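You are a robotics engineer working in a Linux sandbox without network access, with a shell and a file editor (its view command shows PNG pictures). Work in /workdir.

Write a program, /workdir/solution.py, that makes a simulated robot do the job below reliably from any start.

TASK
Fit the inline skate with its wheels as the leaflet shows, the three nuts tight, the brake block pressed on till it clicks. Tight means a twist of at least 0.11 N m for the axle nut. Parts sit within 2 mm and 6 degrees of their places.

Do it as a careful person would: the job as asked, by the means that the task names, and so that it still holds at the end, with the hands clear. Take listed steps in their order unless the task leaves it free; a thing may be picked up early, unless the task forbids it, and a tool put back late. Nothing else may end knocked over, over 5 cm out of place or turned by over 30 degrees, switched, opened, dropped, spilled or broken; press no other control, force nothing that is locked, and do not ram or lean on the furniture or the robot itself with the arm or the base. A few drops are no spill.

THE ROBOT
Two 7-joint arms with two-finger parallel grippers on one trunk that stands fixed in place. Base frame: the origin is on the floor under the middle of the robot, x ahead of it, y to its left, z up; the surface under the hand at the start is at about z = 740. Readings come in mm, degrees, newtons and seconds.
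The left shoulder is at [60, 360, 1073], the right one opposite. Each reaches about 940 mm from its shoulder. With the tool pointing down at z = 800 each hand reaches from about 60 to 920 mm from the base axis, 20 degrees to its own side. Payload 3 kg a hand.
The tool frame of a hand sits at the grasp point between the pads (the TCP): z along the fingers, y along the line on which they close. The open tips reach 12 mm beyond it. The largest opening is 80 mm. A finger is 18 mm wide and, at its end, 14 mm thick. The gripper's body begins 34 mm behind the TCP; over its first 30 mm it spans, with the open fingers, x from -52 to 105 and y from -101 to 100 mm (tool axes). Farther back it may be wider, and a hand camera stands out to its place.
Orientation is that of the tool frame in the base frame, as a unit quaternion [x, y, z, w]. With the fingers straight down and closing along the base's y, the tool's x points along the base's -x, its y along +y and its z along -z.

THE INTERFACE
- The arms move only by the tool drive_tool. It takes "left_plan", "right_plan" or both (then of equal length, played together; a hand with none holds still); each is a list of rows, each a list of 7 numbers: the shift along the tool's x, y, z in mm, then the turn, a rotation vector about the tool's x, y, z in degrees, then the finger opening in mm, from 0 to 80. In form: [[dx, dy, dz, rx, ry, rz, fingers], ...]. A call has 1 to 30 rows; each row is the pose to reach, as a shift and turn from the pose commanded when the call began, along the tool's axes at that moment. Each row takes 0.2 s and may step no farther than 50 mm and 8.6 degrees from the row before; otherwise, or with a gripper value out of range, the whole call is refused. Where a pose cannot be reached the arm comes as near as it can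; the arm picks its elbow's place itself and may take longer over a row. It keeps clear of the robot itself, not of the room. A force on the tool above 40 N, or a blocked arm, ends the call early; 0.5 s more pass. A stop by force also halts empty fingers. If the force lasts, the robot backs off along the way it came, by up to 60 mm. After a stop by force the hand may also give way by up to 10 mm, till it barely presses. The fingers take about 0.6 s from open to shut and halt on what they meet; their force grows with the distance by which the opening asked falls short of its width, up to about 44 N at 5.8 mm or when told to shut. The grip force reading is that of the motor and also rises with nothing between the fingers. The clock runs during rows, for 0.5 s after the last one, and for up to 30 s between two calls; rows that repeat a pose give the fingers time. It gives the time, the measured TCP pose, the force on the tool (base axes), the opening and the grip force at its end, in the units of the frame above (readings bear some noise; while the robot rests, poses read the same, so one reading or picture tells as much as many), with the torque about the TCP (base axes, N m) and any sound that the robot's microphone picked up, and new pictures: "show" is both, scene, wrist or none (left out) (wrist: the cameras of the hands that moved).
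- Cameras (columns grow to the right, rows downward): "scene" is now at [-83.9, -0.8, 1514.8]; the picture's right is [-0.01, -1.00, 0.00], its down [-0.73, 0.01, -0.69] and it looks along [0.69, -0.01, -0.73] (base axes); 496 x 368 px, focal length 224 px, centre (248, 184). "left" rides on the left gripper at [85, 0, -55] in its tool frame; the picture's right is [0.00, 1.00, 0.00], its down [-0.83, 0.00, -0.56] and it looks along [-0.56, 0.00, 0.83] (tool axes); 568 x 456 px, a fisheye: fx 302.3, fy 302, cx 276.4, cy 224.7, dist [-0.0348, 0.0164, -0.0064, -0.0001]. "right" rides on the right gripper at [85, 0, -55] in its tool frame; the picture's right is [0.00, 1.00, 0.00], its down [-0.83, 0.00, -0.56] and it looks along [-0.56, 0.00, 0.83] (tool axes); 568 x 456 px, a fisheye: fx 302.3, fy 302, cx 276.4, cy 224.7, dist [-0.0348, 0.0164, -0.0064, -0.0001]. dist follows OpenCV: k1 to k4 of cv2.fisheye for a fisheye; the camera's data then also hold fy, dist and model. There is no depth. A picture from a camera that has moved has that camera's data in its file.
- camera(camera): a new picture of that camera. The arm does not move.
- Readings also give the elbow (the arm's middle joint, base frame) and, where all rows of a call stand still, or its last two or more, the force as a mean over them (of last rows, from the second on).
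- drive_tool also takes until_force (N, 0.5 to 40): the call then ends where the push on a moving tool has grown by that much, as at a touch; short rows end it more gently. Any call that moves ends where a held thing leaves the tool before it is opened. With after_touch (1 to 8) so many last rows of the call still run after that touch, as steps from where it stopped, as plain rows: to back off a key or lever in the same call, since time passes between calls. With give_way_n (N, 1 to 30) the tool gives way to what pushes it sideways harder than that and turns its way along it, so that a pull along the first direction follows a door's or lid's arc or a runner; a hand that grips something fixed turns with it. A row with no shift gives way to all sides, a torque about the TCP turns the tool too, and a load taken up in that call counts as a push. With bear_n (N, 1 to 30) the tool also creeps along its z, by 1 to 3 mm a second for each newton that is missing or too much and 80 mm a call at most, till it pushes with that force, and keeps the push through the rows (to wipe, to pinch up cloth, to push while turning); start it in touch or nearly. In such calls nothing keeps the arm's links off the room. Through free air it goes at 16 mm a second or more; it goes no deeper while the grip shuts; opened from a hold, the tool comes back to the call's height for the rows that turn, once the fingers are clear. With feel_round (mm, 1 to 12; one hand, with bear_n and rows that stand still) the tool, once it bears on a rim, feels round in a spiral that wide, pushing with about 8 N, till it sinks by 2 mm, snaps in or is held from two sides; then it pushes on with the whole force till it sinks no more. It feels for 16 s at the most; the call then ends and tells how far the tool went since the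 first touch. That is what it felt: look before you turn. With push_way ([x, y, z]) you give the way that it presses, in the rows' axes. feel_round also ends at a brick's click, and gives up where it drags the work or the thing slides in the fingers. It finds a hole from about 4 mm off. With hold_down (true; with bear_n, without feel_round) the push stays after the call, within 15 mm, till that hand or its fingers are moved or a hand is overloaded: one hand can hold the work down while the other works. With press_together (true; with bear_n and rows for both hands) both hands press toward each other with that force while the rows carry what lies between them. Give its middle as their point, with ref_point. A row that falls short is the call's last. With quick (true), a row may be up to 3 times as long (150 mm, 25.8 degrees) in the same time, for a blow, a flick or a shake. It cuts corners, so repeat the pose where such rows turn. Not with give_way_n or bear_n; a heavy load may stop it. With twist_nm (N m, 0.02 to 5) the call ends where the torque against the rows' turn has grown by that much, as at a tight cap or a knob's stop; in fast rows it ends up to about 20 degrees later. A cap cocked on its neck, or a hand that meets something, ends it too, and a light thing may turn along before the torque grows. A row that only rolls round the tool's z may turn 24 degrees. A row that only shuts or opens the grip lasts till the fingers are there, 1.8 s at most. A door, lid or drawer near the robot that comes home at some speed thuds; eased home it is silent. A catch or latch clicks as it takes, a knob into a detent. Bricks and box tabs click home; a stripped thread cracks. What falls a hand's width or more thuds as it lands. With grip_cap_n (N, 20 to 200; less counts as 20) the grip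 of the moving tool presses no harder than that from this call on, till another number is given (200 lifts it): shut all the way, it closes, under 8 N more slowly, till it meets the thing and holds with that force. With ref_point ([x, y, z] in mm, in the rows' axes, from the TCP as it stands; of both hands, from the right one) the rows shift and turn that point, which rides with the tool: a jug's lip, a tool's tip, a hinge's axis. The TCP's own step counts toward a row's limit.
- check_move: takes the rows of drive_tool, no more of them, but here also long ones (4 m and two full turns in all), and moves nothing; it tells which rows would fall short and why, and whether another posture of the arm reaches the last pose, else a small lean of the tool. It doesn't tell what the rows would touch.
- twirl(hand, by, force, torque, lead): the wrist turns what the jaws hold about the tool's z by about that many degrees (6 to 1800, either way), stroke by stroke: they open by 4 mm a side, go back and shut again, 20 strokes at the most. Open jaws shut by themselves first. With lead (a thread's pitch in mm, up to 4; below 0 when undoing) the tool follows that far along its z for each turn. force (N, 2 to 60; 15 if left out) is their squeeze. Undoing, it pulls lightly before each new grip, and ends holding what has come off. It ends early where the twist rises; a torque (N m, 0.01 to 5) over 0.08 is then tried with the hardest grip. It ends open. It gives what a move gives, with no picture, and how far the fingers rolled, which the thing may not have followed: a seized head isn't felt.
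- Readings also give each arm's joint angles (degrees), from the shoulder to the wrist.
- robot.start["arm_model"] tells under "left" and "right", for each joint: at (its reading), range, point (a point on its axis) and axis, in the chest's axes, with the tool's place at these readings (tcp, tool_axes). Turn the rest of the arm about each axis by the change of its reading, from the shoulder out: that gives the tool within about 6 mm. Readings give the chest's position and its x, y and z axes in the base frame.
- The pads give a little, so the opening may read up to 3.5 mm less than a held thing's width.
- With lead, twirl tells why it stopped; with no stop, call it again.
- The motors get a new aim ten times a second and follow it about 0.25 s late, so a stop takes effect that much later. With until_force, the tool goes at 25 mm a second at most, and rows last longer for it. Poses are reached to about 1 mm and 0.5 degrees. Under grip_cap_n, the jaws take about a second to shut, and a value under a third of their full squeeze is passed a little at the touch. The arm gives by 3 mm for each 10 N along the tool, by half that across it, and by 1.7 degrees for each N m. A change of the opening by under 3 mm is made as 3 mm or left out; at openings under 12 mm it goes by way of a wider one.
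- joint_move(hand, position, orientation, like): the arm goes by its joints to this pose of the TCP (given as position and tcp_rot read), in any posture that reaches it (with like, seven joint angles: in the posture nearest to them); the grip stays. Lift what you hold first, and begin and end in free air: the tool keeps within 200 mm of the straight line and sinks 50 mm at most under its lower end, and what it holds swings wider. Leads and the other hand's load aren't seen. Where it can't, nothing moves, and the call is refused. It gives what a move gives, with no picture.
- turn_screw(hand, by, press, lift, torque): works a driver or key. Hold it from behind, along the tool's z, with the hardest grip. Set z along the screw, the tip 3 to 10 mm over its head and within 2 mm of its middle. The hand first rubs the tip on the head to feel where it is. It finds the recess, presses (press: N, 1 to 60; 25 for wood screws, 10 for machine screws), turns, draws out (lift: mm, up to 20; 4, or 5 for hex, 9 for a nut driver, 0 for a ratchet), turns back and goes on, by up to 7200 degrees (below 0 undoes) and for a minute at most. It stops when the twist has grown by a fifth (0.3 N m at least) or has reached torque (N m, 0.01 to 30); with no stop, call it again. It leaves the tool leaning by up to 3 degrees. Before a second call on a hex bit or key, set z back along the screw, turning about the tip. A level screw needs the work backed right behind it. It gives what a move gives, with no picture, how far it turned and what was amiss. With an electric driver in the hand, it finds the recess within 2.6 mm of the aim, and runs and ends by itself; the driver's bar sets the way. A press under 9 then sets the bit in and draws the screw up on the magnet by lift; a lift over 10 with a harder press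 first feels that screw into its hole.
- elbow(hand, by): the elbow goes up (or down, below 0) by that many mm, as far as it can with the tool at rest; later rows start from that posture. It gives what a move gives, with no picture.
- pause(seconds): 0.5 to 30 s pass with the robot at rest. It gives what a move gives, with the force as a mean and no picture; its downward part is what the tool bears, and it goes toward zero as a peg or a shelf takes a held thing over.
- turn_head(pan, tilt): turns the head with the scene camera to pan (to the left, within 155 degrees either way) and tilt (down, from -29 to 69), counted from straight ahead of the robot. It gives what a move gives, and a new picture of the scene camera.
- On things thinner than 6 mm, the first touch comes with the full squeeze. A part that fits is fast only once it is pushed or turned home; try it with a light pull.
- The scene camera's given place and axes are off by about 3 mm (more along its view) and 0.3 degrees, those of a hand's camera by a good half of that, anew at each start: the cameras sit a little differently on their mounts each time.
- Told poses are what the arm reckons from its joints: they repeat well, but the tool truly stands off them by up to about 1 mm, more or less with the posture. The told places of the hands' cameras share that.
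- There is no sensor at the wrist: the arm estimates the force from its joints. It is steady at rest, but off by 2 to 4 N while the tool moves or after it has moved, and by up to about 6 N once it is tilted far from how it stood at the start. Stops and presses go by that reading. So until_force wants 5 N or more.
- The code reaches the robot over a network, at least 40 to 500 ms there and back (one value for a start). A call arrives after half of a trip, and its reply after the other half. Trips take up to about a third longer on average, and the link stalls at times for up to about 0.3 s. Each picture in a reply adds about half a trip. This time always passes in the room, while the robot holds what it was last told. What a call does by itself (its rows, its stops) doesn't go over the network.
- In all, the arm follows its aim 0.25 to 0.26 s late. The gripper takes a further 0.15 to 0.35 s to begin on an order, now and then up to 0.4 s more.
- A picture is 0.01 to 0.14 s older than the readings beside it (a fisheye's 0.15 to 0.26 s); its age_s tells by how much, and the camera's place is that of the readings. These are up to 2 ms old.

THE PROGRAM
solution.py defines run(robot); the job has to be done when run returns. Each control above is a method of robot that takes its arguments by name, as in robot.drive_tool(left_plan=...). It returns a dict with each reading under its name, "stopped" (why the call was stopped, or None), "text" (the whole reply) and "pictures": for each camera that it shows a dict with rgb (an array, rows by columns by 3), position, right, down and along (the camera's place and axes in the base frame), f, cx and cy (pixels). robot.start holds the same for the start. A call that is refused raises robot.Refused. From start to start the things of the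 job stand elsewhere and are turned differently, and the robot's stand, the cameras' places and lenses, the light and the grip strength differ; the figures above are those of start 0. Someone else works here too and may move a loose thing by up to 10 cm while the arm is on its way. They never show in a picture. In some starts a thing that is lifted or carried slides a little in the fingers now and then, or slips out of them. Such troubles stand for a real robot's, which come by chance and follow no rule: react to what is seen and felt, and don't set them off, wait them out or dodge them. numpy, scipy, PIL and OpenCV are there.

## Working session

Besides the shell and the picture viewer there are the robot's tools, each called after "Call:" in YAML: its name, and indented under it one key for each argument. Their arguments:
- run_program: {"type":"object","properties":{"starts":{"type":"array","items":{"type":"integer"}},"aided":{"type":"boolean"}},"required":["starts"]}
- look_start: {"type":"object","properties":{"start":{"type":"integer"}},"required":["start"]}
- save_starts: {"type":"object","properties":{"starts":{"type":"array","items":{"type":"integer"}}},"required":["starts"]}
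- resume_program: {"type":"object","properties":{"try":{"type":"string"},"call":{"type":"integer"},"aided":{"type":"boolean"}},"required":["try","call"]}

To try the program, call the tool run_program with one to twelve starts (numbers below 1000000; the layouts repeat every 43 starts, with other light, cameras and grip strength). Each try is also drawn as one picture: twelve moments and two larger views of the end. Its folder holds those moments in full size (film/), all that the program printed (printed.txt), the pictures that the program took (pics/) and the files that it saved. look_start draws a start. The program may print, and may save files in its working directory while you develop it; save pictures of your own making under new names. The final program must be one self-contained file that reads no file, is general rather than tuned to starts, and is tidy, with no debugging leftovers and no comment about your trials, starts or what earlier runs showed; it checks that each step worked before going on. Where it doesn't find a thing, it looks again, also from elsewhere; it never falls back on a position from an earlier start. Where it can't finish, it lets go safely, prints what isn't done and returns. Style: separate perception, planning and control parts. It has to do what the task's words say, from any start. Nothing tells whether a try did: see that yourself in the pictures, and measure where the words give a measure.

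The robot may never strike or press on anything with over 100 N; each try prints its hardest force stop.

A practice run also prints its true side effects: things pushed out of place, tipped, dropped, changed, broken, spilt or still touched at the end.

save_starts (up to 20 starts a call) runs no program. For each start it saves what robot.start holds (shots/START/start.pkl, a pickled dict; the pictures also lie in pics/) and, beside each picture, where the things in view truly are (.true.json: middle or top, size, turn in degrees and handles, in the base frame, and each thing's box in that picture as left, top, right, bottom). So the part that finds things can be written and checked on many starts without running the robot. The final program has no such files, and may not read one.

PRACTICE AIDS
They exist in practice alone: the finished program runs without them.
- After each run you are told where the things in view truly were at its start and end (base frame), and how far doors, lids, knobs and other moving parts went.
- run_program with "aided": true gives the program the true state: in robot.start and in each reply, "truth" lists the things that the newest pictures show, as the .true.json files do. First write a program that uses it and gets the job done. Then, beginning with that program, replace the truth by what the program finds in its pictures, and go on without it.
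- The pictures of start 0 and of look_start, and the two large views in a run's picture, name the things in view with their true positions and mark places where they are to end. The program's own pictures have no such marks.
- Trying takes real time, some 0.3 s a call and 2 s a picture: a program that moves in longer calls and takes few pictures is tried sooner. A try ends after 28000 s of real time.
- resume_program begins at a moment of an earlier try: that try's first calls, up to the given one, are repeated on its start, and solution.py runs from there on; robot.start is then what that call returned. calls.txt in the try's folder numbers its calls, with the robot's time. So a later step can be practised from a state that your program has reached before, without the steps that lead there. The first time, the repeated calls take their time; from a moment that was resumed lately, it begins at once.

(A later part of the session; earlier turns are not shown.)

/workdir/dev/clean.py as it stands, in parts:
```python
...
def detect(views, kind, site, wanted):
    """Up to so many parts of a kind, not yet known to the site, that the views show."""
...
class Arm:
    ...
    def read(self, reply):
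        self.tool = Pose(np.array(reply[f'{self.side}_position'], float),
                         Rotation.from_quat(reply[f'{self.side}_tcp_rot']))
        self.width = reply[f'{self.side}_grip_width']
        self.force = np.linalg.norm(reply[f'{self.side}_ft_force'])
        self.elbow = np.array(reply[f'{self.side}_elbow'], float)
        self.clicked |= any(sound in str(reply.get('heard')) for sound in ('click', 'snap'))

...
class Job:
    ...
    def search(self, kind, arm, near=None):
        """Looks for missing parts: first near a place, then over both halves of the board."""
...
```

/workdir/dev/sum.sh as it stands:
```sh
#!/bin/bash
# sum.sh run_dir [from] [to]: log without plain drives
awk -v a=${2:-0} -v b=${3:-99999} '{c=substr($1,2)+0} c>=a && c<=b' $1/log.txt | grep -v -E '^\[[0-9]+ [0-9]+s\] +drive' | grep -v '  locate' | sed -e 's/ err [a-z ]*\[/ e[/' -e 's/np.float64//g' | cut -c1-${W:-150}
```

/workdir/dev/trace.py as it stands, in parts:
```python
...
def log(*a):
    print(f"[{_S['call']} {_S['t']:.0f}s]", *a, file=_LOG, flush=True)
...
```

Call:
run_program:
  starts: [401,402,403,404,394,409,410,397,416,417,390,392]
  aided: true

```text
start 401: the program ran to its end; ended at 3436 s after 2006 calls; force stops 3, the hardest at 63 N; side effects: none; picture: runs/042_start401/film.png
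truly, at the start (base frame, mm): wheel bearing middle [495.0, 75.0, 763.0], turned -90.0 degrees; wheel bearing middle [555.0, 75.0, 763.0], turned -90.0 degrees; bearing spacer middle [615.0, 75.0, 765.0], turned -90.0 degrees; skate wheel middle [465.0, -502.0, 764.0], turned -11.0 degrees; axle washer middle [675.0, 75.0, 765.0], turned -90.0 degrees; wheel bearing middle [495.0, 140.0, 763.0], turned -90.0 degrees; wheel bearing middle [555.0, 140.0, 763.0], turned -90.0 degrees; bearing spacer middle [615.0, 140.0, 765.0], turned -90.0 degrees; skate wheel middle [698.0, -448.0, 764.0], turned -34.0 degrees; axle washer middle [675.0, 140.0, 765.0], turned -90.0 degrees; wheel bearing middle [495.0, 205.0, 763.0], turned -90.0 degrees; wheel bearing middle [555.0, 205.0, 763.0], turned -90.0 degrees; bearing spacer middle [615.0, 205.0, 765.0], turned -90.0 degrees; skate wheel middle [634.0, -569.0, 764.0], turned -164.0 degrees; axle washer middle [675.0, 205.0, 765.0], turned -90.0 degrees; frame plate middle [495.0, -140.0, 764.0], turned -90.0 degrees
truly, at the end (base frame, mm): bearing spacer middle [502.0, -62.0, 758.0], turned -21.0 degrees; skate wheel middle [597.0, -150.0, 802.0], turned -23.0 degrees; axle washer middle [596.0, -230.0, 820.0], turned -21.0 degrees; skate wheel middle [597.0, -70.0, 802.0], turned -41.0 degrees; axle washer middle [597.0, -150.0, 819.0], turned -68.0 degrees; wheel bearing middle [564.0, -164.0, 755.0], turned -17.0 degrees; skate wheel middle [596.0, -230.0, 802.0], turned 31.0 degrees; axle washer middle [598.0, -70.0, 819.0], turned -67.0 degrees; frame plate middle [597.0, -151.0, 816.0], turned -90.0 degrees; axle nut middle [597.0, -150.0, 835.0], turned -49.0 degrees; axle nut middle [597.0, -230.0, 835.0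], turned -152.0 degrees; axle nut middle [598.0, -70.0, 835.0], turned -144.0 degrees; brake block middle [593.0, -12.0, 803.0], turned -106.0 degrees; blue football shirt middle [816.0, 400.0, 782.0], its own corners (two of the hem, then the upper outer ends) [[752.0, 407.0, 746.0], [831.0, 424.0, 745.0], [844.0, 326.0, 770.0], [761.0, 451.0, 745.0]], the middle of its top edge [909.0, 340.0, 746.0], 15% lying open
The skate is fitted.
calls 2006 robot time 3436.2 real min 92.0

start 402: the program ran to its end; ended at 5785 s after 2900 calls; force stops 0; side effects: skate nut on the floor; picture: runs/042_start402/film.png
truly, at the start (base frame, mm): wheel bearing middle [545.0, 175.0, 763.0], turned -90.0 degrees; wheel bearing middle [605.0, 175.0, 763.0], turned -90.0 degrees; bearing spacer middle [665.0, 175.0, 765.0], turned -90.0 degrees; skate wheel middle [804.0, -215.0, 764.0], turned 179.0 degrees; axle washer middle [725.0, 175.0, 765.0], turned -90.0 degrees; wheel bearing middle [545.0, 240.0, 763.0], turned -90.0 degrees; wheel bearing middle [605.0, 240.0, 763.0], turned -90.0 degrees; bearing spacer middle [665.0, 240.0, 765.0], turned -90.0 degrees; skate wheel middle [618.0, -285.0, 764.0], turned 10.0 degrees; axle washer middle [725.0, 240.0, 765.0], turned -90.0 degrees; wheel bearing middle [545.0, 305.0, 763.0], turned -90.0 degrees; wheel bearing middle [605.0, 305.0, 763.0], turned -90.0 degrees; bearing spacer middle [665.0, 305.0, 765.0], turned -90.0 degrees; skate wheel middle [535.0, -457.0, 764.0], turned -155.0 degrees; axle washer middle [725.0, 305.0, 765.0], turned -90.0 degrees; frame plate middle [545.0, -40.0, 764.0], turned -90.0 degrees
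truly, at the end (base frame, mm): wheel bearing middle [564.0, 18.0, 762.0], turned -170.0 degrees; skate wheel middle [646.0, -131.0, 802.0], turned -154.0 degrees; axle washer middle [554.0, 102.0, 760.0], turned -56.0 degrees; skate wheel middle [646.0, 30.0, 802.0], turned -22.0 degrees; axle washer middle [647.0, -51.0, 819.0], turned -112.0 degrees; skate wheel middle [647.0, -51.0, 802.0], turned -153.0 degrees; axle washer middle [646.0, -130.0, 820.0], turned -91.0 degrees; frame plate middle [646.0, -51.0, 816.0], turned -90.0 degrees; axle nut middle [647.0, -51.0, 835.0], turned 104.0 degrees; brake block middle [601.0, 30.0, 769.0], turned -173.0 degrees
The skate is fitted.
calls 2900 robot time 5784.9 real min 136.8

start 403: the program ran to its end; ended at 2189 s after 1278 calls; force stops 0; side effects: none; picture: runs/042_start403/film.png
truly, at the start (base frame, mm): wheel bearing middle [495.0, 175.0, 763.0], turned -90.0 degrees; wheel bearing middle [555.0, 175.0, 763.0], turned -90.0 degrees; bearing spacer middle [615.0, 175.0, 765.0], turned -90.0 degrees; skate wheel middle [772.0, -431.0, 764.0], turned -117.0 degrees; axle washer middle [675.0, 175.0, 765.0], turned -90.0 degrees; wheel bearing middle [495.0, 240.0, 763.0], turned -90.0 degrees; wheel bearing middle [555.0, 240.0, 763.0], turned -90.0 degrees; bearing spacer middle [615.0, 240.0, 765.0], turned -90.0 degrees; skate wheel middle [725.0, -340.0, 764.0], turned -90.0 degrees; axle washer middle [675.0, 240.0, 765.0], turned -90.0 degrees; wheel bearing middle [495.0, 305.0, 763.0], turned -90.0 degrees; wheel bearing middle [555.0, 305.0, 763.0], turned -90.0 degrees; bearing spacer middle [615.0, 305.0, 765.0], turned -90.0 degrees; skate wheel middle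 [661.0, -451.0, 764.0], turned 76.0 degrees; axle washer middle [675.0, 305.0, 765.0], turned -90.0 degrees; frame plate middle [495.0, -40.0, 764.0], turned -90.0 degrees
truly, at the end (base frame, mm): wheel bearing middle [516.0, 20.0, 763.0], turned -91.0 degrees; wheel bearing middle [596.0, -50.0, 811.0], turned -178.0 degrees; skate wheel middle [599.0, 28.0, 809.0], turned -123.0 degrees; axle washer middle [675.0, 175.0, 765.0], turned -90.0 degrees; bearing spacer middle [564.0, -142.0, 758.0], turned -72.0 degrees; skate wheel middle [597.0, -130.0, 802.0], turned -53.0 degrees; axle washer middle [675.0, 240.0, 765.0], turned -90.0 degrees; wheel bearing middle [583.0, -129.0, 818.0], turned -15.0 degrees; skate wheel middle [596.0, -50.0, 802.0], turned 23.0 degrees; axle washer middle [675.0, 305.0, 765.0], turned -90.0 degrees; frame plate middle [711.0, -269.0, 754.0], turned -90.0 degrees; axle nut middle [457.0, -215.0, 760.0], turned 105.0 degrees; axle nut middle [628.0, -320.0, 760.0], turned -90.0 degrees; axle nut middle [584.0, -457.0, 760.0], turned -72.0 degrees; brake block middle [535.0, -461.0, 764.0], turned 93.0 degrees; blue football shirt middle [816.0, 500.0, 782.0], its own corners (two of the hem, then the upper outer ends) [[752.0, 508.0, 746.0], [831.0, 525.0, 745.0], [844.0, 427.0, 770.0], [761.0, 551.0, 745.0]], the middle of its top edge [908.0, 440.0, 746.0], 15% lying open
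Stopped, as the plate does not go onto the middle axle.
Not done: plate on the middle axle, washer on the middle axle, washer on the toe axle, washer on the heel axle, nut on the middle axle, nut on the toe axle, nut
calls 1278 robot time 2189.0 real min 51.6

start 404: the program ran to its end; ended at 2499 s after 1572 calls; force stops 0; side effects: none; picture: runs/042_start404/film.png
truly, at the start (base frame, mm): wheel bearing middle [495.0, 175.0, 763.0], turned -90.0 degrees; wheel bearing middle [555.0, 175.0, 763.0], turned -90.0 degrees; bearing spacer middle [615.0, 175.0, 765.0], turned -90.0 degrees; skate wheel middle [655.0, -245.0, 764.0], turned -90.0 degrees; axle washer middle [675.0, 175.0, 765.0], turned -90.0 degrees; wheel bearing middle [495.0, 240.0, 763.0], turned -90.0 degrees; wheel bearing middle [555.0, 240.0, 763.0], turned -90.0 degrees; bearing spacer middle [615.0, 240.0, 765.0], turned -90.0 degrees; skate wheel middle [754.0, -392.0, 764.0], turned -4.0 degrees; axle washer middle [675.0, 240.0, 765.0], turned -90.0 degrees; wheel bearing middle [495.0, 305.0, 763.0], turned -90.0 degrees; wheel bearing middle [555.0, 305.0, 763.0], turned -90.0 degrees; bearing spacer middle [615.0, 305.0, 765.0], turned -90.0 degrees; skate wheel middle [567.0, -440.0, 764.0], turned 155.0 degrees; axle washer middle [675.0, 305.0, 765.0], turned -90.0 degrees; frame plate middle [495.0, -40.0, 764.0], turned -90.0 degrees
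truly, at the end (base frame, mm): wheel bearing middle [525.0, -23.0, 755.0], turned -151.0 degrees; bearing spacer middle [596.0, 30.0, 803.0], turned -24.0 degrees; skate wheel middle [554.0, -122.0, 779.0], turned -109.0 degrees; axle washer middle [675.0, 175.0, 765.0], turned -90.0 degrees; wheel bearing middle [596.0, 30.0, 794.0], turned -72.0 degrees; skate wheel middle [596.0, -50.0, 802.0], turned -4.0 degrees; axle washer middle [675.0, 240.0, 765.0], turned -90.0 degrees; wheel bearing middle [509.0, -48.0, 755.0], turned -79.0 degrees; wheel bearing middle [555.0, 305.0, 763.0], turned -90.0 degrees; bearing spacer middle [596.0, -50.0, 803.0], turned -63.0 degrees; skate wheel middle [598.0, -130.0, 805.0], turned 174.0 degrees; axle washer middle [675.0, 305.0, 765.0], turned -90.0 degrees; frame plate middle [564.0, 30.0, 768.0], turned -95.0 degrees; axle nut middle [490.0, -449.0, 760.0], turned 126.0 degrees; axle nut middle [490.0, -298.0, 760.0], turned 97.0 degrees; brake block middle [589.0, -301.0, 764.0], turned -107.0 degrees
Stopped, as the plate slipped out of the right hand.
Not done: plate on the middle axle, washer on the middle axle, washer on the toe axle, washer on the heel axle, nut on the middle axle, nut on the toe axle, nut
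calls 1572 robot time 2499.2 real min 61.4

start 394: the program ran to its end; ended at 2652 s after 1524 calls; force stops 0; side effects: none; picture: runs/042_start394/film.png
truly, at the start (base frame, mm): wheel bearing middle [645.0, 175.0, 763.0], turned -90.0 degrees; wheel bearing middle [705.0, 175.0, 763.0], turned -90.0 degrees; bearing spacer middle [765.0, 175.0, 765.0], turned -90.0 degrees; skate wheel middle [771.0, -254.0, 764.0], turned 29.0 degrees; axle washer middle [825.0, 175.0, 765.0], turned -90.0 degrees; wheel bearing middle [645.0, 240.0, 763.0], turned -90.0 degrees; wheel bearing middle [705.0, 240.0, 763.0], turned -90.0 degrees; bearing spacer middle [765.0, 240.0, 765.0], turned -90.0 degrees; skate wheel middle [818.0, -345.0, 764.0], turned -85.0 degrees; axle washer middle [825.0, 240.0, 765.0], turned -90.0 degrees; wheel bearing middle [645.0, 305.0, 763.0], turned -90.0 degrees; wheel bearing middle [705.0, 305.0, 763.0], turned -90.0 degrees; bearing spacer middle [765.0, 305.0, 765.0], turned -90.0 degrees; skate wheel middle [805.0, -435.0, 764.0], turned -90.0 degrees; axle washer middle [825.0, 305.0, 765.0], turned -90.0 degrees; frame plate middle [645.0, -40.0, 764.0], turned -90.0 degrees
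truly, at the end (base frame, mm): wheel bearing middle [750.0, -48.0, 820.0], turned -106.0 degrees; wheel bearing middle [735.0, -45.0, 819.0], turned -102.0 degrees; skate wheel middle [749.0, 31.0, 802.0], turned -180.0 degrees; axle washer middle [827.0, 176.0, 765.0], turned -90.0 degrees; skate wheel middle [750.0, -129.0, 802.0], turned -63.0 degrees; axle washer middle [826.0, 241.0, 765.0], turned -90.0 degrees; wheel bearing middle [750.0, -129.0, 811.0], turned -1.0 degrees; bearing spacer middle [698.0, -61.0, 758.0], turned -28.0 degrees; skate wheel middle [748.0, -48.0, 803.0], turned -147.0 degrees; axle washer middle [826.0, 306.0, 765.0], turned -90.0 degrees; frame plate middle [770.0, 105.0, 799.0], turned -86.0 degrees; axle nut middle [930.0, -236.0, 760.0], turned 143.0 degrees; axle nut middle [751.0, -385.0, 760.0], turned 104.0 degrees; axle nut middle [904.0, -426.0, 760.0], turned -139.0 degrees; brake block middle [670.0, -287.0, 764.0], turned 71.0 degrees
Stopped, as no plate is to be found within reach.
Not done: plate on the middle axle, washer on the middle axle, washer on the toe axle, washer on the heel axle, nut on the middle axle, nut on the toe axle, nut
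calls 1524 robot time 2651.8 real min 69.8

start 409: the program ran to its end; ended at 5428 s after 3039 calls; force stops 1, the hardest at 52 N; side effects: none; picture: runs/042_start409/film.png
truly, at the start (base frame, mm): wheel bearing middle [495.0, 125.0, 763.0], turned -90.0 degrees; wheel bearing middle [555.0, 125.0, 763.0], turned -90.0 degrees; bearing spacer middle [615.0, 125.0, 765.0], turned -90.0 degrees; skate wheel middle [778.0, -399.0, 764.0], turned -78.0 degrees; axle washer middle [675.0, 125.0, 765.0], turned -90.0 degrees; wheel bearing middle [495.0, 190.0, 763.0], turned -90.0 degrees; wheel bearing middle [555.0, 190.0, 763.0], turned -90.0 degrees; bearing spacer middle [615.0, 190.0, 765.0], turned -90.0 degrees; skate wheel middle [713.0, -495.0, 764.0], turned -133.0 degrees; axle washer middle [675.0, 190.0, 765.0], turned -90.0 degrees; wheel bearing middle [495.0, 255.0, 763.0], turned -90.0 degrees; wheel bearing middle [555.0, 255.0, 763.0], turned -90.0 degrees; bearing spacer middle [615.0, 255.0, 765.0], turned -90.0 degrees; skate wheel middle [613.0, -497.0, 764.0], turned 116.0 degrees; axle washer middle [675.0, 255.0, 765.0], turned -90.0 degrees; frame plate middle [495.0, -90.0, 764.0], turned -90.0 degrees
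truly, at the end (base frame, mm): wheel bearing middle [594.0, -20.0, 794.0], turned -114.0 degrees; skate wheel middle [537.0, -123.0, 767.0], turned 48.0 degrees; axle washer middle [594.0, -180.0, 820.0], turned 157.0 degrees; skate wheel middle [594.0, -180.0, 802.0], turned -26.0 degrees; axle washer middle [568.0, -124.0, 760.0], turned -86.0 degrees; wheel bearing middle [507.0, -121.0, 755.0], turned -144.0 degrees; bearing spacer middle [439.0, -162.0, 746.0], turned 2.0 degrees; skate wheel middle [594.0, -100.0, 802.0], turned 94.0 degrees; axle washer middle [594.0, -100.0, 820.0], turned -118.0 degrees; frame plate middle [594.0, -100.0, 817.0], turned -90.0 degrees; axle nut middle [595.0, -100.0, 835.0], turned 143.0 degrees; axle nut middle [595.0, -180.0, 835.0], turned -108.0 degrees; axle nut middle [581.0, -22.0, 826.0], turned -44.0 degrees; brake block middle [548.0, 42.0, 769.0], turned 76.0 degrees; blue football shirt middle [816.0, 450.0, 782.0], its own corners (two of the hem, then the upper outer ends) [[752.0, 457.0, 746.0], [831.0, 474.0, 745.0], [844.0, 376.0, 770.0], [761.0, 501.0, 745.0]], the middle of its top edge [909.0, 390.0, 746.0], 15% lying open
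The skate is fitted.
calls 3039 robot time 5427.5 real min 135.1

start 410: the program ran to its end; ended at 3294 s after 1636 calls; force stops 1, the hardest at 40 N; side effects: none; picture: runs/042_start410/film.png
truly, at the start (base frame, mm): wheel bearing middle [545.0, 75.0, 763.0], turned -90.0 degrees; wheel bearing middle [605.0, 75.0, 763.0], turned -90.0 degrees; bearing spacer middle [665.0, 75.0, 765.0], turned -90.0 degrees; skate wheel middle [490.0, -464.0, 760.0], turned 117.0 degrees; axle washer middle [725.0, 75.0, 765.0], turned -90.0 degrees; wheel bearing middle [545.0, 140.0, 763.0], turned -90.0 degrees; wheel bearing middle [605.0, 140.0, 763.0], turned -90.0 degrees; bearing spacer middle [665.0, 140.0, 765.0], turned -90.0 degrees; skate wheel middle [803.0, -396.0, 764.0], turned 127.0 degrees; axle washer middle [725.0, 140.0, 765.0], turned -90.0 degrees; wheel bearing middle [545.0, 205.0, 763.0], turned -90.0 degrees; wheel bearing middle [605.0, 205.0, 763.0], turned -90.0 degrees; bearing spacer middle [665.0, 205.0, 765.0], turned -90.0 degrees; skate wheel middle [654.0, -573.0, 764.0], turned -173.0 degrees; axle washer middle [725.0, 205.0, 765.0], turned -90.0 degrees; frame plate middle [545.0, -140.0, 764.0], turned -90.0 degrees
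truly, at the end (base frame, mm): skate wheel middle [648.0, -69.0, 806.0], turned 79.0 degrees; axle washer middle [725.0, 75.0, 765.0], turned -90.0 degrees; wheel bearing middle [629.0, -76.0, 792.0], turned -52.0 degrees; skate wheel middle [646.0, -230.0, 802.0], turned 127.0 degrees; axle washer middle [725.0, 140.0, 765.0], turned -90.0 degrees; wheel bearing middle [633.0, -231.0, 818.0], turned 178.0 degrees; bearing spacer middle [562.0, -152.0, 758.0], turned -63.0 degrees; skate wheel middle [646.0, -150.0, 802.0], turned -3.0 degrees; axle washer middle [725.0, 205.0, 765.0], turned -90.0 degrees; frame plate middle [647.0, -150.0, 821.0], turned -91.0 degrees; axle nut middle [543.0, -306.0, 760.0], turned -147.0 degrees; axle nut middle [664.0, -417.0, 760.0], turned -142.0 degrees; axle nut middle [789.0, -537.0, 760.0], turned 147.0 degrees; brake block middle [604.0, -388.0, 764.0], turned -56.0 degrees
Stopped, as the plate on the middle axle stands 5.1 mm proud.
Not done: plate on the middle axle, washer on the middle axle, washer on the toe axle, washer on the heel axle, nut on the middle axle, nut on the toe axle, nut
calls 1636 robot time 3293.5 real min 76.3

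start 397: the program ran to its end; ended at 5348 s after 2527 calls; force stops 0; side effects: none; picture: runs/042_start397/film.png
truly, at the start (base frame, mm): wheel bearing middle [595.0, 125.0, 763.0], turned -90.0 degrees; wheel bearing middle [655.0, 125.0, 763.0], turned -90.0 degrees; bearing spacer middle [715.0, 125.0, 765.0], turned -90.0 degrees; skate wheel middle [874.0, -294.0, 764.0], turned 25.0 degrees; axle washer middle [775.0, 125.0, 765.0], turned -90.0 degrees; wheel bearing middle [595.0, 190.0, 763.0], turned -90.0 degrees; wheel bearing middle [655.0, 190.0, 763.0], turned -90.0 degrees; bearing spacer middle [715.0, 190.0, 765.0], turned -90.0 degrees; skate wheel middle [843.0, -424.0, 764.0], turned -140.0 degrees; axle washer middle [775.0, 190.0, 765.0], turned -90.0 degrees; wheel bearing middle [595.0, 255.0, 763.0], turned -90.0 degrees; wheel bearing middle [655.0, 255.0, 763.0], turned -90.0 degrees; bearing spacer middle [715.0, 255.0, 765.0], turned -90.0 degrees; skate wheel middle [690.0, -436.0, 764.0], turned -82.0 degrees; axle washer middle [775.0, 255.0, 765.0], turned -90.0 degrees; frame plate middle [595.0, -90.0, 764.0], turned -90.0 degrees
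truly, at the end (base frame, mm): skate wheel middle [700.0, -20.0, 802.0], turned -140.0 degrees; axle washer middle [701.0, -179.0, 821.0], turned -112.0 degrees; wheel bearing middle [623.0, -8.0, 755.0], turned -82.0 degrees; skate wheel middle [700.0, -180.0, 800.0], turned -82.0 degrees; axle washer middle [700.0, -100.0, 820.0], turned -67.0 degrees; wheel bearing middle [608.0, -100.0, 755.0], turned -95.0 degrees; wheel bearing middle [622.0, -109.0, 760.0], turned -129.0 degrees; skate wheel middle [700.0, -100.0, 800.0], turned -95.0 degrees; axle washer middle [529.0, -190.0, 741.0], turned 54.0 degrees; frame plate middle [700.0, -99.0, 817.0], turned -90.0 degrees; axle nut middle [700.0, -100.0, 835.0], turned -73.0 degrees; axle nut middle [700.0, -20.0, 835.0], turned -34.0 degrees; axle nut middle [700.0, -180.0, 835.0], turned 143.0 degrees; brake block middle [695.0, 38.0, 803.0], turned -16.0 degrees
The skate is fitted.
calls 2527 robot time 5348.3 real min 133.1

start 416: the program ran to its end; ended at 4297 s after 2559 calls; force stops 0; side effects: skate nut on the floor; skate washer on the floor; picture: runs/042_start416/film.png
truly, at the start (base frame, mm): wheel bearing middle [645.0, 175.0, 763.0], turned -90.0 degrees; wheel bearing middle [705.0, 175.0, 763.0], turned -90.0 degrees; bearing spacer middle [765.0, 175.0, 765.0], turned -90.0 degrees; skate wheel middle [840.0, -249.0, 764.0], turned 44.0 degrees; axle washer middle [825.0, 175.0, 765.0], turned -90.0 degrees; wheel bearing middle [645.0, 240.0, 763.0], turned -90.0 degrees; wheel bearing middle [705.0, 240.0, 763.0], turned -90.0 degrees; bearing spacer middle [765.0, 240.0, 765.0], turned -90.0 degrees; skate wheel middle [891.0, -363.0, 764.0], turned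 26.0 degrees; axle washer middle [825.0, 240.0, 765.0], turned -90.0 degrees; wheel bearing middle [645.0, 305.0, 763.0], turned -90.0 degrees; wheel bearing middle [705.0, 305.0, 763.0], turned -90.0 degrees; bearing spacer middle [765.0, 305.0, 765.0], turned -90.0 degrees; skate wheel middle [794.0, -402.0, 764.0], turned -19.0 degrees; axle washer middle [825.0, 305.0, 765.0], turned -90.0 degrees; frame plate middle [645.0, -40.0, 764.0], turned -90.0 degrees
truly, at the end (base frame, mm): skate wheel middle [753.0, -130.0, 802.0], turned -139.0 degrees; axle washer middle [753.0, -130.0, 820.0], turned -43.0 degrees; skate wheel middle [752.0, 30.0, 802.0], turned 23.0 degrees; axle washer middle [753.0, -50.0, 820.0], turned -147.0 degrees; wheel bearing middle [720.0, -53.0, 755.0], turned -81.0 degrees; skate wheel middle [753.0, -50.0, 802.0], turned 137.0 degrees; frame plate middle [753.0, -49.0, 817.0], turned -90.0 degrees; axle nut middle [753.0, -130.0, 835.0], turned -37.0 degrees; axle nut middle [753.0, -50.0, 835.0], turned -90.0 degrees; brake block middle [747.0, 88.0, 803.0], turned -48.0 degrees
The skate is fitted.
calls 2559 robot time 4297.2 real min 105.1

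start 417: the program ran to its end; ended at 2512 s after 1308 calls; force stops 0; side effects: none; picture: runs/042_start417/film.png
truly, at the start (base frame, mm): wheel bearing middle [595.0, 75.0, 763.0], turned -90.0 degrees; wheel bearing middle [655.0, 75.0, 763.0], turned -90.0 degrees; bearing spacer middle [715.0, 75.0, 765.0], turned -90.0 degrees; skate wheel middle [688.0, -342.0, 764.0], turned -19.0 degrees; axle washer middle [775.0, 75.0, 765.0], turned -90.0 degrees; wheel bearing middle [595.0, 140.0, 763.0], turned -90.0 degrees; wheel bearing middle [655.0, 140.0, 763.0], turned -90.0 degrees; bearing spacer middle [715.0, 140.0, 765.0], turned -90.0 degrees; skate wheel middle [680.0, -429.0, 764.0], turned 10.0 degrees; axle washer middle [775.0, 140.0, 765.0], turned -90.0 degrees; wheel bearing middle [595.0, 205.0, 763.0], turned -90.0 degrees; wheel bearing middle [655.0, 205.0, 763.0], turned -90.0 degrees; bearing spacer middle [715.0, 205.0, 765.0], turned -90.0 degrees; skate wheel middle [713.0, -527.0, 764.0], turned 28.0 degrees; axle washer middle [775.0, 205.0, 765.0], turned -90.0 degrees; frame plate middle [595.0, -140.0, 764.0], turned -90.0 degrees
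truly, at the end (base frame, mm): wheel bearing middle [632.0, -146.0, 755.0], turned -115.0 degrees; skate wheel middle [698.0, -66.0, 802.0], turned -146.0 degrees; axle washer middle [777.0, 79.0, 765.0], turned -90.0 degrees; wheel bearing middle [697.0, -146.0, 811.0], turned -168.0 degrees; skate wheel middle [697.0, -227.0, 802.0], turned -25.0 degrees; axle washer middle [777.0, 144.0, 765.0], turned -90.0 degrees; wheel bearing middle [697.0, -66.0, 811.0], turned -48.0 degrees; skate wheel middle [697.0, -146.0, 802.0], turned -174.0 degrees; axle washer middle [777.0, 209.0, 765.0], turned -90.0 degrees; frame plate middle [648.0, -24.0, 754.0], turned -96.0 degrees; axle nut middle [885.0, -419.0, 760.0], turned 146.0 degrees; axle nut middle [611.0, -406.0, 763.0], turned -90.0 degrees; axle nut middle [753.0, -415.0, 760.0], turned 44.0 degrees; brake block middle [812.0, -474.0, 764.0], turned 133.0 degrees
Stopped, as no plate could be picked up.
Not done: plate on the middle axle, washer on the middle axle, washer on the toe axle, washer on the heel axle, nut on the middle axle, nut on the toe axle, nut
calls 1308 robot time 2511.7 real min 66.1

start 390: the program ran to its end; ended at 2370 s after 1406 calls; force stops 0; side effects: none; picture: runs/042_start390/film.png
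truly, at the start (base frame, mm): wheel bearing middle [595.0, 175.0, 763.0], turned -90.0 degrees; wheel bearing middle [655.0, 175.0, 763.0], turned -90.0 degrees; bearing spacer middle [715.0, 175.0, 765.0], turned -90.0 degrees; skate wheel middle [700.0, -247.0, 764.0], turned 16.0 degrees; axle washer middle [775.0, 175.0, 765.0], turned -90.0 degrees; wheel bearing middle [595.0, 240.0, 763.0], turned -90.0 degrees; wheel bearing middle [655.0, 240.0, 763.0], turned -90.0 degrees; bearing spacer middle [715.0, 240.0, 765.0], turned -90.0 degrees; skate wheel middle [792.0, -422.0, 764.0], turned -117.0 degrees; axle washer middle [775.0, 240.0, 765.0], turned -90.0 degrees; wheel bearing middle [595.0, 305.0, 763.0], turned -90.0 degrees; wheel bearing middle [655.0, 305.0, 763.0], turned -90.0 degrees; bearing spacer middle [715.0, 305.0, 765.0], turned -90.0 degrees; skate wheel middle [681.0, -393.0, 764.0], turned -3.0 degrees; axle washer middle [775.0, 305.0, 765.0], turned -90.0 degrees; frame plate middle [595.0, -40.0, 764.0], turned -90.0 degrees
truly, at the end (base frame, mm): wheel bearing middle [677.0, 32.0, 818.0], turned -89.0 degrees; skate wheel middle [697.0, -129.0, 802.0], turned -146.0 degrees; axle washer middle [775.0, 175.0, 765.0], turned -90.0 degrees; wheel bearing middle [697.0, -129.0, 811.0], turned -89.0 degrees; skate wheel middle [696.0, -49.0, 802.0], turned -122.0 degrees; axle washer middle [775.0, 240.0, 765.0], turned -90.0 degrees; wheel bearing middle [697.0, -49.0, 811.0], turned -72.0 degrees; skate wheel middle [697.0, 31.0, 802.0], turned -173.0 degrees; axle washer middle [775.0, 305.0, 765.0], turned -90.0 degrees; frame plate middle [697.0, -48.0, 820.0], turned -90.0 degrees; axle nut middle [583.0, -428.0,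 760.0], turned 80.0 degrees; axle nut middle [715.0, -328.0, 760.0], turned 135.0 degrees; axle nut middle [827.0, -343.0, 760.0], turned -111.0 degrees; brake block middle [668.0, -474.0, 764.0], turned -71.0 degrees
Stopped, as the plate on the middle axle stands 3.3 mm proud.
Not done: plate on the middle axle, washer on the middle axle, washer on the toe axle, washer on the heel axle, nut on the middle axle, nut on the toe axle, nut
calls 1406 robot time 2370.0 real min 58.8

start 392: the program ran to its end; ended at 3868 s after 2027 calls; force stops 1, the hardest at 72 N; side effects: none; picture: runs/042_start392/film.png
truly, at the start (base frame, mm): wheel bearing middle [595.0, 225.0, 763.0], turned -90.0 degrees; wheel bearing middle [655.0, 225.0, 763.0], turned -90.0 degrees; bearing spacer middle [715.0, 225.0, 765.0], turned -90.0 degrees; skate wheel middle [556.0, -231.0, 764.0], turned 90.0 degrees; axle washer middle [775.0, 225.0, 765.0], turned -90.0 degrees; wheel bearing middle [595.0, 290.0, 763.0], turned -90.0 degrees; wheel bearing middle [655.0, 290.0, 763.0], turned -90.0 degrees; bearing spacer middle [715.0, 290.0, 765.0], turned -90.0 degrees; skate wheel middle [802.0, -300.0, 764.0], turned -112.0 degrees; axle washer middle [775.0, 290.0, 765.0], turned -90.0 degrees; wheel bearing middle [595.0, 355.0, 763.0], turned -90.0 degrees; wheel bearing middle [655.0, 355.0, 763.0], turned -90.0 degrees; bearing spacer middle [715.0, 355.0, 765.0], turned -90.0 degrees; skate wheel middle [704.0, -394.0, 764.0], turned -175.0 degrees; axle washer middle [775.0, 355.0, 765.0], turned -90.0 degrees; frame plate middle [595.0, 10.0, 764.0], turned -90.0 degrees
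truly, at the end (base frame, mm): wheel bearing middle [702.0, 82.0, 809.0], turned -67.0 degrees; skate wheel middle [703.0, 2.0, 800.0], turned 77.0 degrees; wheel bearing middle [640.0, 5.0, 755.0], turned -100.0 degrees; skate wheel middle [702.0, 82.0, 800.0], turned -81.0 degrees; axle washer middle [778.0, 292.0, 765.0], turned -89.0 degrees; wheel bearing middle [665.0, 25.0, 755.0], turned -76.0 degrees; wheel bearing middle [702.0, 82.0, 816.0], turned -72.0 degrees; bearing spacer middle [672.0, -49.0, 758.0], turned 125.0 degrees; skate wheel middle [703.0, -78.0, 800.0], turned 35.0 degrees; axle washer middle [778.0, 357.0, 765.0], turned -89.0 degrees; frame plate middle [702.0, 2.0, 818.0], turned -89.0 degrees; axle nut middle [766.0, -140.0, 760.0], turned 175.0 degrees; axle nut middle [858.0, -382.0, 760.0], turned -54.0 degrees; axle nut middle [651.0, -321.0, 760.0], turned 47.0 degrees; brake block middle [707.0, -221.0, 764.0], turned 167.0 degrees
Stopped, as the plate on the middle axle stands 3.9 mm proud.
Not done: plate on the middle axle, washer on the middle axle, washer on the toe axle, washer on the heel axle, nut on the middle axle, nut on the toe axle, nut
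calls 2027 robot time 3867.8 real min 90.9
```

```bash
cd /workdir && cat > dev/drops.py <<'EOF'
import glob,re,sys,numpy as np,collections
rows=[]
for f in sorted(glob.glob('/workdir/runs/%s_*/log.txt'%sys.argv[1])):
    L=open(f).read().split('\n'); s=f.split('/')[-2][9:]; old=[]
    idx=[i for i,l in enumerate(L) if '] DROP' in l]
    for i in idx:
        j=next((k for k in range(i,len(L)) if '=====' in L[k]),len(L)); seg=L[i:j]
        step=[l for l in L[:i] if '=====' in l][-1].split('===== ')[1].split(' real')[0]
        m=re.search(r'DROP (\d+) (.*) (\w+) (?:axle|stud) short (\d+) (\w+)',L[i]); kind=m.group(2)
        T=[]
        for l in seg:
            if ' pick ' in l or ' slide ' in l: break
            t=re.search(r'TRUE \d+ .* \[(.*)\] tilt (\S+)',l)
            if t:
                p=np.array([float(v) for v in t.group(1).split()])
                if not any(k==kind and np.linalg.norm(p-q)<6 for k,q in old): T.append((p,t.group(2)))
        old+=[(kind,p) for p,_ in T]
        p,tilt=T[0] if T else (None,None)
        onpost=any('find_on_post' in l and 'None' not in l for l in seg[:40])
        det=p is not None and any(np.hypot(*(np.array(eval(x))[:2]-p[:2]))<10 for l in seg if 'detect' in l for x in re.findall(r'\((\[.*?\]),',l))
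        far=any(' recognise' in l and re.search(r'\[ *([-\d.]+) +([-\d.]+)',l.split('views')[1]) for l in seg)
        picks=[l for l in seg if ' pick ' in l and 'ok=True' in l]
        # was the dropped one taken: the first pick's hand place
        took=''
        if picks:
            k=seg.index(picks[0]); r=[l for l in seg[:k] if 'recognise' in l][-1]
            y=float(re.search(r'\[ *([-\d.]+) +([-\d.]+)',r.split('views')[1]).group(2)); took='T' if abs(y)<190 else 'other'
        flags=('P' if onpost else '')+('D' if det else '')+('S' if any(' slide ' in l for l in seg) else '')+('N' if any('NOPLAN' in l for l in seg) else '')+('F' if any('FAIL' in l for l in seg) else '')
        rows.append((s,re.search(r'\[(\d+)',L[i]).group(1),step.replace(' axle','').replace('bearing','b'),int(m.group(4)),m.group(5)[0],None if p is None else p.round().astype(int).tolist(),tilt,flags,took))
def ok(r): return 'F' not in r[7] and ('P' in r[7] or ('D' in r[7] and r[8]=='T'))
c=collections.Counter((r[2].rsplit(' ',1)[0],ok(r)) for r in rows); print(sorted(c.items()))
print('ok: on post',sum(ok(r) and 'P' in r[7] for r in rows),'slid',sum(ok(r) and 'S' in r[7] for r in rows))
for r in sorted(rows,key=lambda r:(r[2].rsplit(' ',1)[0],r[5] is None,(r[5] or [0,0,0])[2]>25)):
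    if not ok(r): print(*[str(x).replace(' ','') for x in r])
EOF
python3 dev/drops.py 042
```

```text
[(('brake block brake', False), 2), (('brake block brake', True), 3), (('lower b', False), 9), (('lower b', True), 24), (('nut', False), 9), (('nut', True), 4), (('spacer', False), 8), (('spacer', True), 24), (('upper b', False), 17), (('upper b', True), 9), (('washer', False), 4), (('washer', True), 8), (('wheel', False), 8), (('wheel', True), 27)]
ok: on post 4 slid 9
402 2812 brakeblockbrakestud 12 m [56,70,17] 88 DNF 
409 2868 brakeblockbrakestud 24 s [53,132,17] 88 F 
392 62 lowerbmiddle 35 s [67,-12,3] 0 DSF 
397 66 lowerbmiddle 36 m [26,-11,3] 0 DF 
397 780 lowerbheel 21 s [28,81,3] 0  other
403 201 lowerbheel 24 m [21,60,11] 90  other
404 66 lowerbmiddle 31 m [22,-8,3] 0 D other
394 236 lowerbheel 11 m [82,70,40] 9  other
410 271 lowerbheel 9 s [85,64,40] 171 F other
416 78 lowerbmiddle 16 s [81,-10,40] 10  other
416 173 lowerbtoe 21 m [84,-91,40] 9 F other
402 1981 nutmiddle 3 s [-44,-57,-728] 90  other
397 2329 nuttoe 9 s [106,-11,83] 1  T
401 1621 nuttoe 34 s [102,-11,82] 1  T
401 1717 nutheel 15 s [102,-91,82] 1  T
402 2079 nuttoe 20 m [103,-11,83] 1 NF 
409 2335 nuttoe 33 m [100,-10,83] 1  T
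409 2447 nutheel 14 s [100,-90,83] 1 NF 
416 1976 nutmiddle 23 s None None  other
416 2085 nuttoe 23 m None None N T
392 867 spacermiddle 35 m [71,-31,5] 180 DS other
394 321 spacermiddle 11 m [54,-24,6] 90 DN other
401 476 spacerheel 20 m [23,78,6] 90 DNF 
402 425 spacertoe 18 m [6,-121,6] 90  other
403 343 spacertoe 10 m [67,-102,6] 90 DSF 
409 293 spacermiddle 8 m [-56,-72,-6] 90  other
410 355 spacermiddle 9 s [26,-14,6] 90  other
416 533 spacertoe 14 s [49,-81,4] 0 DF T
392 1787 upperbmiddle 31 s [46,-5,3] 0  other
392 1844 upperbtoe 22 m [30,-105,3] 180  other
394 880 upperbmiddle 14 s [58,64,2] 180 DF T
397 1370 upperbmiddle 30 s [11,-11,3] 0  other
397 1459 upperbtoe 29 m [124,-147,3] 0 DF T
401 779 upperbmiddle 18 m [68,-22,2] 180 DS other
402 1125 upperbheel 12 s [19,58,10] 90 DNF 
404 1029 upperbmiddle 7 s [31,17,3] 180 DF 
409 1408 upperbmiddle 11 m [14,-24,3] 180 D other
416 944 upperbmiddle 20 m [23,-8,2] 180 DSN other
417 916 upperbheel 6 m [36,-9,2] 180  T
390 1113 upperbheel 19 s [79,70,64] 24 DNF 
392 1897 upperbheel 8 m [107,72,62] 14 F T
394 1003 upperbtoe 6 s [102,-10,68] 157  T
403 1000 upperbtoe 14 s [87,-89,66] 1 F 
410 1215 upperbtoe 18 m [90,-92,66] 1 NF 
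417 846 upperbmiddle 18 s [83,-10,65] 4  other
397 1870 washertoe 28 s [-65,-102,-11] 0  other
402 1576 washerheel 21 m [9,142,8] 90 NF 
409 1899 washermiddle 6 s [73,-34,8] 102  other
416 1552 washertoe 11 m [578,193,-752] 180 N other
410 994 wheelheel 25 m [20,82,12] 180 DF T
390 551 wheelmiddle 28 m [61,-10,28] 68  other
402 595 wheelmiddle 24 m [60,-10,27] 59 D other
403 848 wheelheel 7 s [103,68,57] 17 F 
404 578 wheelmiddle 32 s [60,-19,27] 59  other
404 671 wheeltoe 28 s [62,-83,28] 66 DNF T
409 1115 wheelheel 27 s [59,67,28] 69 DNF 
417 686 wheeltoe 4 m [104,-88,56] 18 F 
```

```bash
cd /workdir && cat > dev/seg.sh <<'EOF'
#!/bin/bash
# seg.sh run_dir call lines: the telling lines after a call
dev/sum.sh $1 $2 | grep -v -E 'elbow|detect.*: \[\]|check_load|measure_post|sup 0\.[012]' | sed -e 's/ (\S* cpu)//' -e 's/ [0-9]*s\]/]/' -e 's/  */ /g' -e 's/recognise/rec/' -e 's/Trying again, as//' | head -${3:-12} | cut -c1-${W:-110}
EOF
chmod +x dev/seg.sh; for a in "397 66" "404 66" "392 62" "392 1787" "416 533" "394 880"; do set -- $a; echo "== $a"; dev/seg.sh runs/042_start$1 $2 15 | grep -v -E 'DROP|test let|find_on'; done
```

```text
== 397 66
[69] TRUE 1 bearing [ 25.7 -11.3 3. ] tilt 0
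[80] rec bearing views 3 [ 25.1 -11.1 3.3] tilt 0.0 sup 0.60 n 95 e[-0.5 0.2 0.3] tilt 0 
[80] detect bearing wanted 1: [([25.1, -11.1, 3.5], 0)] 
[91] rec bearing views 2 [ 25.2 -10.7 4.2] tilt 0.0 sup 0.53 n 105 e[-0.5 0.5 1.2] tilt 0
[93] rec bearing views 3 [ 25.2 -10.7 4.2] tilt 0.0 sup 0.54 n 154 e[-0.5 0.5 1.1] tilt 0
[95] rec bearing views 3 [ 25.2 -10.7 4.2] tilt 0.0 sup 0.58 n 150 e[-0.4 0.6 1.2] tilt 0 
[103] pick bearing right ok=False h-0 t12 open 30 exact False rel -12 cost 72.8 
[107] rec bearing views 2 [ 25.4 -10.9 3.8] tilt 0.0 sup 0.53 n 105 e[-0.3 0.4 0.8] tilt 0
[109] rec bearing views 3 [ 25.2 -11. 4.1] tilt 0.0 sup 0.52 n 154 e[-0.5 0.3 1.1] tilt 0
[111] rec bearing views 3 [ 25.1 -10.9 4.1] tilt 0.0 sup 0.54 n 150 e[-0.5 0.4 1.1] tilt 0 
[119] pick bearing right ok=False h-0 t12 open 30 exact False rel -12 cost 92.8 
[123] rec bearing views 2 [ 25.2 -10.7 3.9] tilt 0.0 sup 0.50 n 104 e[-0.4 0.5 0.9] tilt 0
== 404 66
[69] TRUE 1 bearing [21.8 -7.9 2.7] tilt 0
[79] rec bearing views 2 [ 60.4 286.5 6.7] tilt 0.0 sup 0.52 n 60 e[ 0.4 6.3 -4. ] tilt 0
[79] rec bearing views 3 [21.8 -8.7 3. ] tilt 0.0 sup 0.58 n 95 e[ 0. -0.8 0.3] tilt 0 
[79] detect bearing wanted 1: [([21.8, -8.7, 3.5], 0)]
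[88] rec bearing views 2 [22.5 -6. 5.8] tilt 30.7 sup 0.42 n 126 e[0.8 1.8 3.1] tilt 0
[90] rec bearing views 3 [22.4 -6.1 5.9] tilt 30.8 sup 0.37 n 186 e[0.6 1.8 3.1] tilt 0
[93] rec bearing views 3 [21.1 -8.5 3.7] tilt 0.0 sup 0.31 n 184 e[-0.7 -0.6 1. ] tilt 0
[99] rec bearing views 2 [ -0.5 286. 7. ] tilt 0.0 sup 0.50 n 60 e[-0.5 6. -3.7] tilt 0
[99] rec bearing views 2 [ 62.5 359.5 7.2] tilt 32.1 sup 0.59 n 51 e[ 2.6 14.2 -3.5] tilt 0 
[99] detect bearing wanted 1: [([62.5, 359.5, 8.8], 32)]
[104] rec bearing views 2 [ 0.1 280. 11.6] tilt 0.0 sup 0.86 n 106 e[ 0. -0.1 0.9] tilt 0 
[111] pick bearing left ok=True h-0 t0 open 36 exact True rel 0 cost 1000.1 
== 392 62
[65] TRUE 1 bearing [ 67. -12.1 2.7] tilt 0
[76] rec bearing views 3 [ 67. -12.6 3.5] tilt 0.0 sup 0.81 n 104 e[ 0. -0.5 0.8] tilt 0 
[76] detect bearing wanted 1: [([67.0, -12.6, 3.5], 0)] 
[87] rec bearing views 2 [ 66.9 -12. 3.6] tilt 0.0 sup 0.69 n 110 e[-0.1 0.1 0.8] tilt 0 
[95] TRUE 1 bearing [65.9 -6.1 2.7] tilt 0
[99] rec bearing views 3 [65.4 -6.3 4.4] tilt 0.0 sup 0.69 n 103 e[-0.5 -0.2 1.7] tilt 0 
[99] detect bearing wanted 1: [([65.4, -6.3, 3.5], 0)] 
[99] slide bearing from [ 66.9 -12. 3.5] tilt 0 by [-9.95 17.35 0. ] h-0 t32
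[104] rec bearing views 2 [65.2 -6.3 3.2] tilt 0.0 sup 0.67 n 112 e[-0.7 -0.1 0.5] tilt 0 
[113] TRUE 1 bearing [64.9 -1.1 2.7] tilt 0
[117] rec bearing views 3 [64.9 -1.2 4.2] tilt 0.0 sup 0.60 n 103 e[-0. -0.1 1.5] tilt 0 
[117] detect bearing wanted 1: [([64.9, -1.2, 3.5], 0)] 
== 392 1787
[1790] TRUE 7 bearing [45.9 -5.2 2.7] tilt 0
[1790] TRUE 7 bearing [70.9 14.9 2.7] tilt 0
[1802] rec bearing views 2 [ 3.9 215.6 11.5] tilt 0.0 sup 0.85 n 104 e[-0.4 -0.1 0.8] tilt 0 
[1808] pick bearing left ok=True h-0 t0 open 36 exact True rel 0 cost 1000.1 
[1817] try_on upper bearing ok=True height -17.0 (seat -22.7) 
[1822] proud upper bearing -0.9 
[1823] ===== upper bearing toe axle real 81 min
[1831] rec bearing views 2 [ 62.4 346.4 11.7] tilt 0.0 sup 0.71 n 104 e[-0.5 0.5 1. ] tilt 0 
[1841] pick bearing left ok=True h-0 t0 open 36 exact True rel 0 cost 1000.1 
[1847] TRUE 8 bearing [45.9 -5.2 2.7] tilt 0
== 416 533
[536] TRUE 5 spacer [ 49. -81.2 4.5] tilt 0
[546] rec spacer views 3 [ 48.7 -81.7 4.3] tilt 0.0 sup 0.62 n 66 e[-0.4 -0.6 -0.2] tilt 0 
[546] detect spacer wanted 1: [([48.7, -81.7, 5.0], 0)] 
[559] TRUE 5 spacer [ 6. -136.2 4.5] tilt 0
[559] rec spacer views 2 [ 48.4 -81.4 5.4] tilt 0.0 sup 0.42 n 63 
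[561] rec spacer views 3 [ 48.1 -81.6 6.4] tilt 0.0 sup 0.34 n 96 
[570] rec spacer views 3 [ 6.4 -136.3 3.6] tilt 0.0 sup 0.66 n 66 e[ 0.3 -0.1 -0.9] tilt 0 
[570] detect spacer wanted 1: [([6.4, -136.3, 5.0], 0)] 
[574] rec spacer views 2 [ 6.3 -136.3 4.9] tilt 0.0 sup 0.73 n 60 e[ 0.2 -0.1 0.4] tilt 0 
[581] pick spacer right ok=True h-0 t0 open 27 exact True rel 0 cost 0.1 
[590] try_on spacer ok=True height -26.3 (seat -31.2) 
[597] proud spacer 5.0 
== 394 880
[883] TRUE 9 bearing [58. 64.4 2.5] tilt 180
[883] TRUE 9 bearing [88. -9.6 65.5] tilt 1
[893] rec bearing views 3 [57.6 64.9 3. ] tilt 0.0 sup 0.72 n 100 e[-0.4 0.5 0.5] tilt 180 
[893] detect bearing wanted 1: [([57.6, 64.9, 3.5], 0)] 
[902] rec bearing views 2 [57.5 65. 3.8] tilt 0.0 sup 0.77 n 104 e[-0.5 0.6 1.3] tilt 180 
[911] pick bearing left ok=True h-0 t18 open 36 exact False rel 18 cost 36.4 
[911] plan_set_down [ 12.1 150.1 14.6] h-0 t18 
[920] TRUE 9 bearing [ 16. 150.4 2.5] tilt 180
[923] rec bearing views 2 [ 15.9 150.2 3.2] tilt 0.0 sup 0.79 n 106 e[-0.1 -0.2 0.7] tilt 180 
[933] pick bearing right ok=True h-0 t0 open 36 exact True rel 0 cost 0.5 
[938] try_on upper bearing ok=True height -9.6 (seat -22.7) 
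[943] proud upper bearing 11.4 
```

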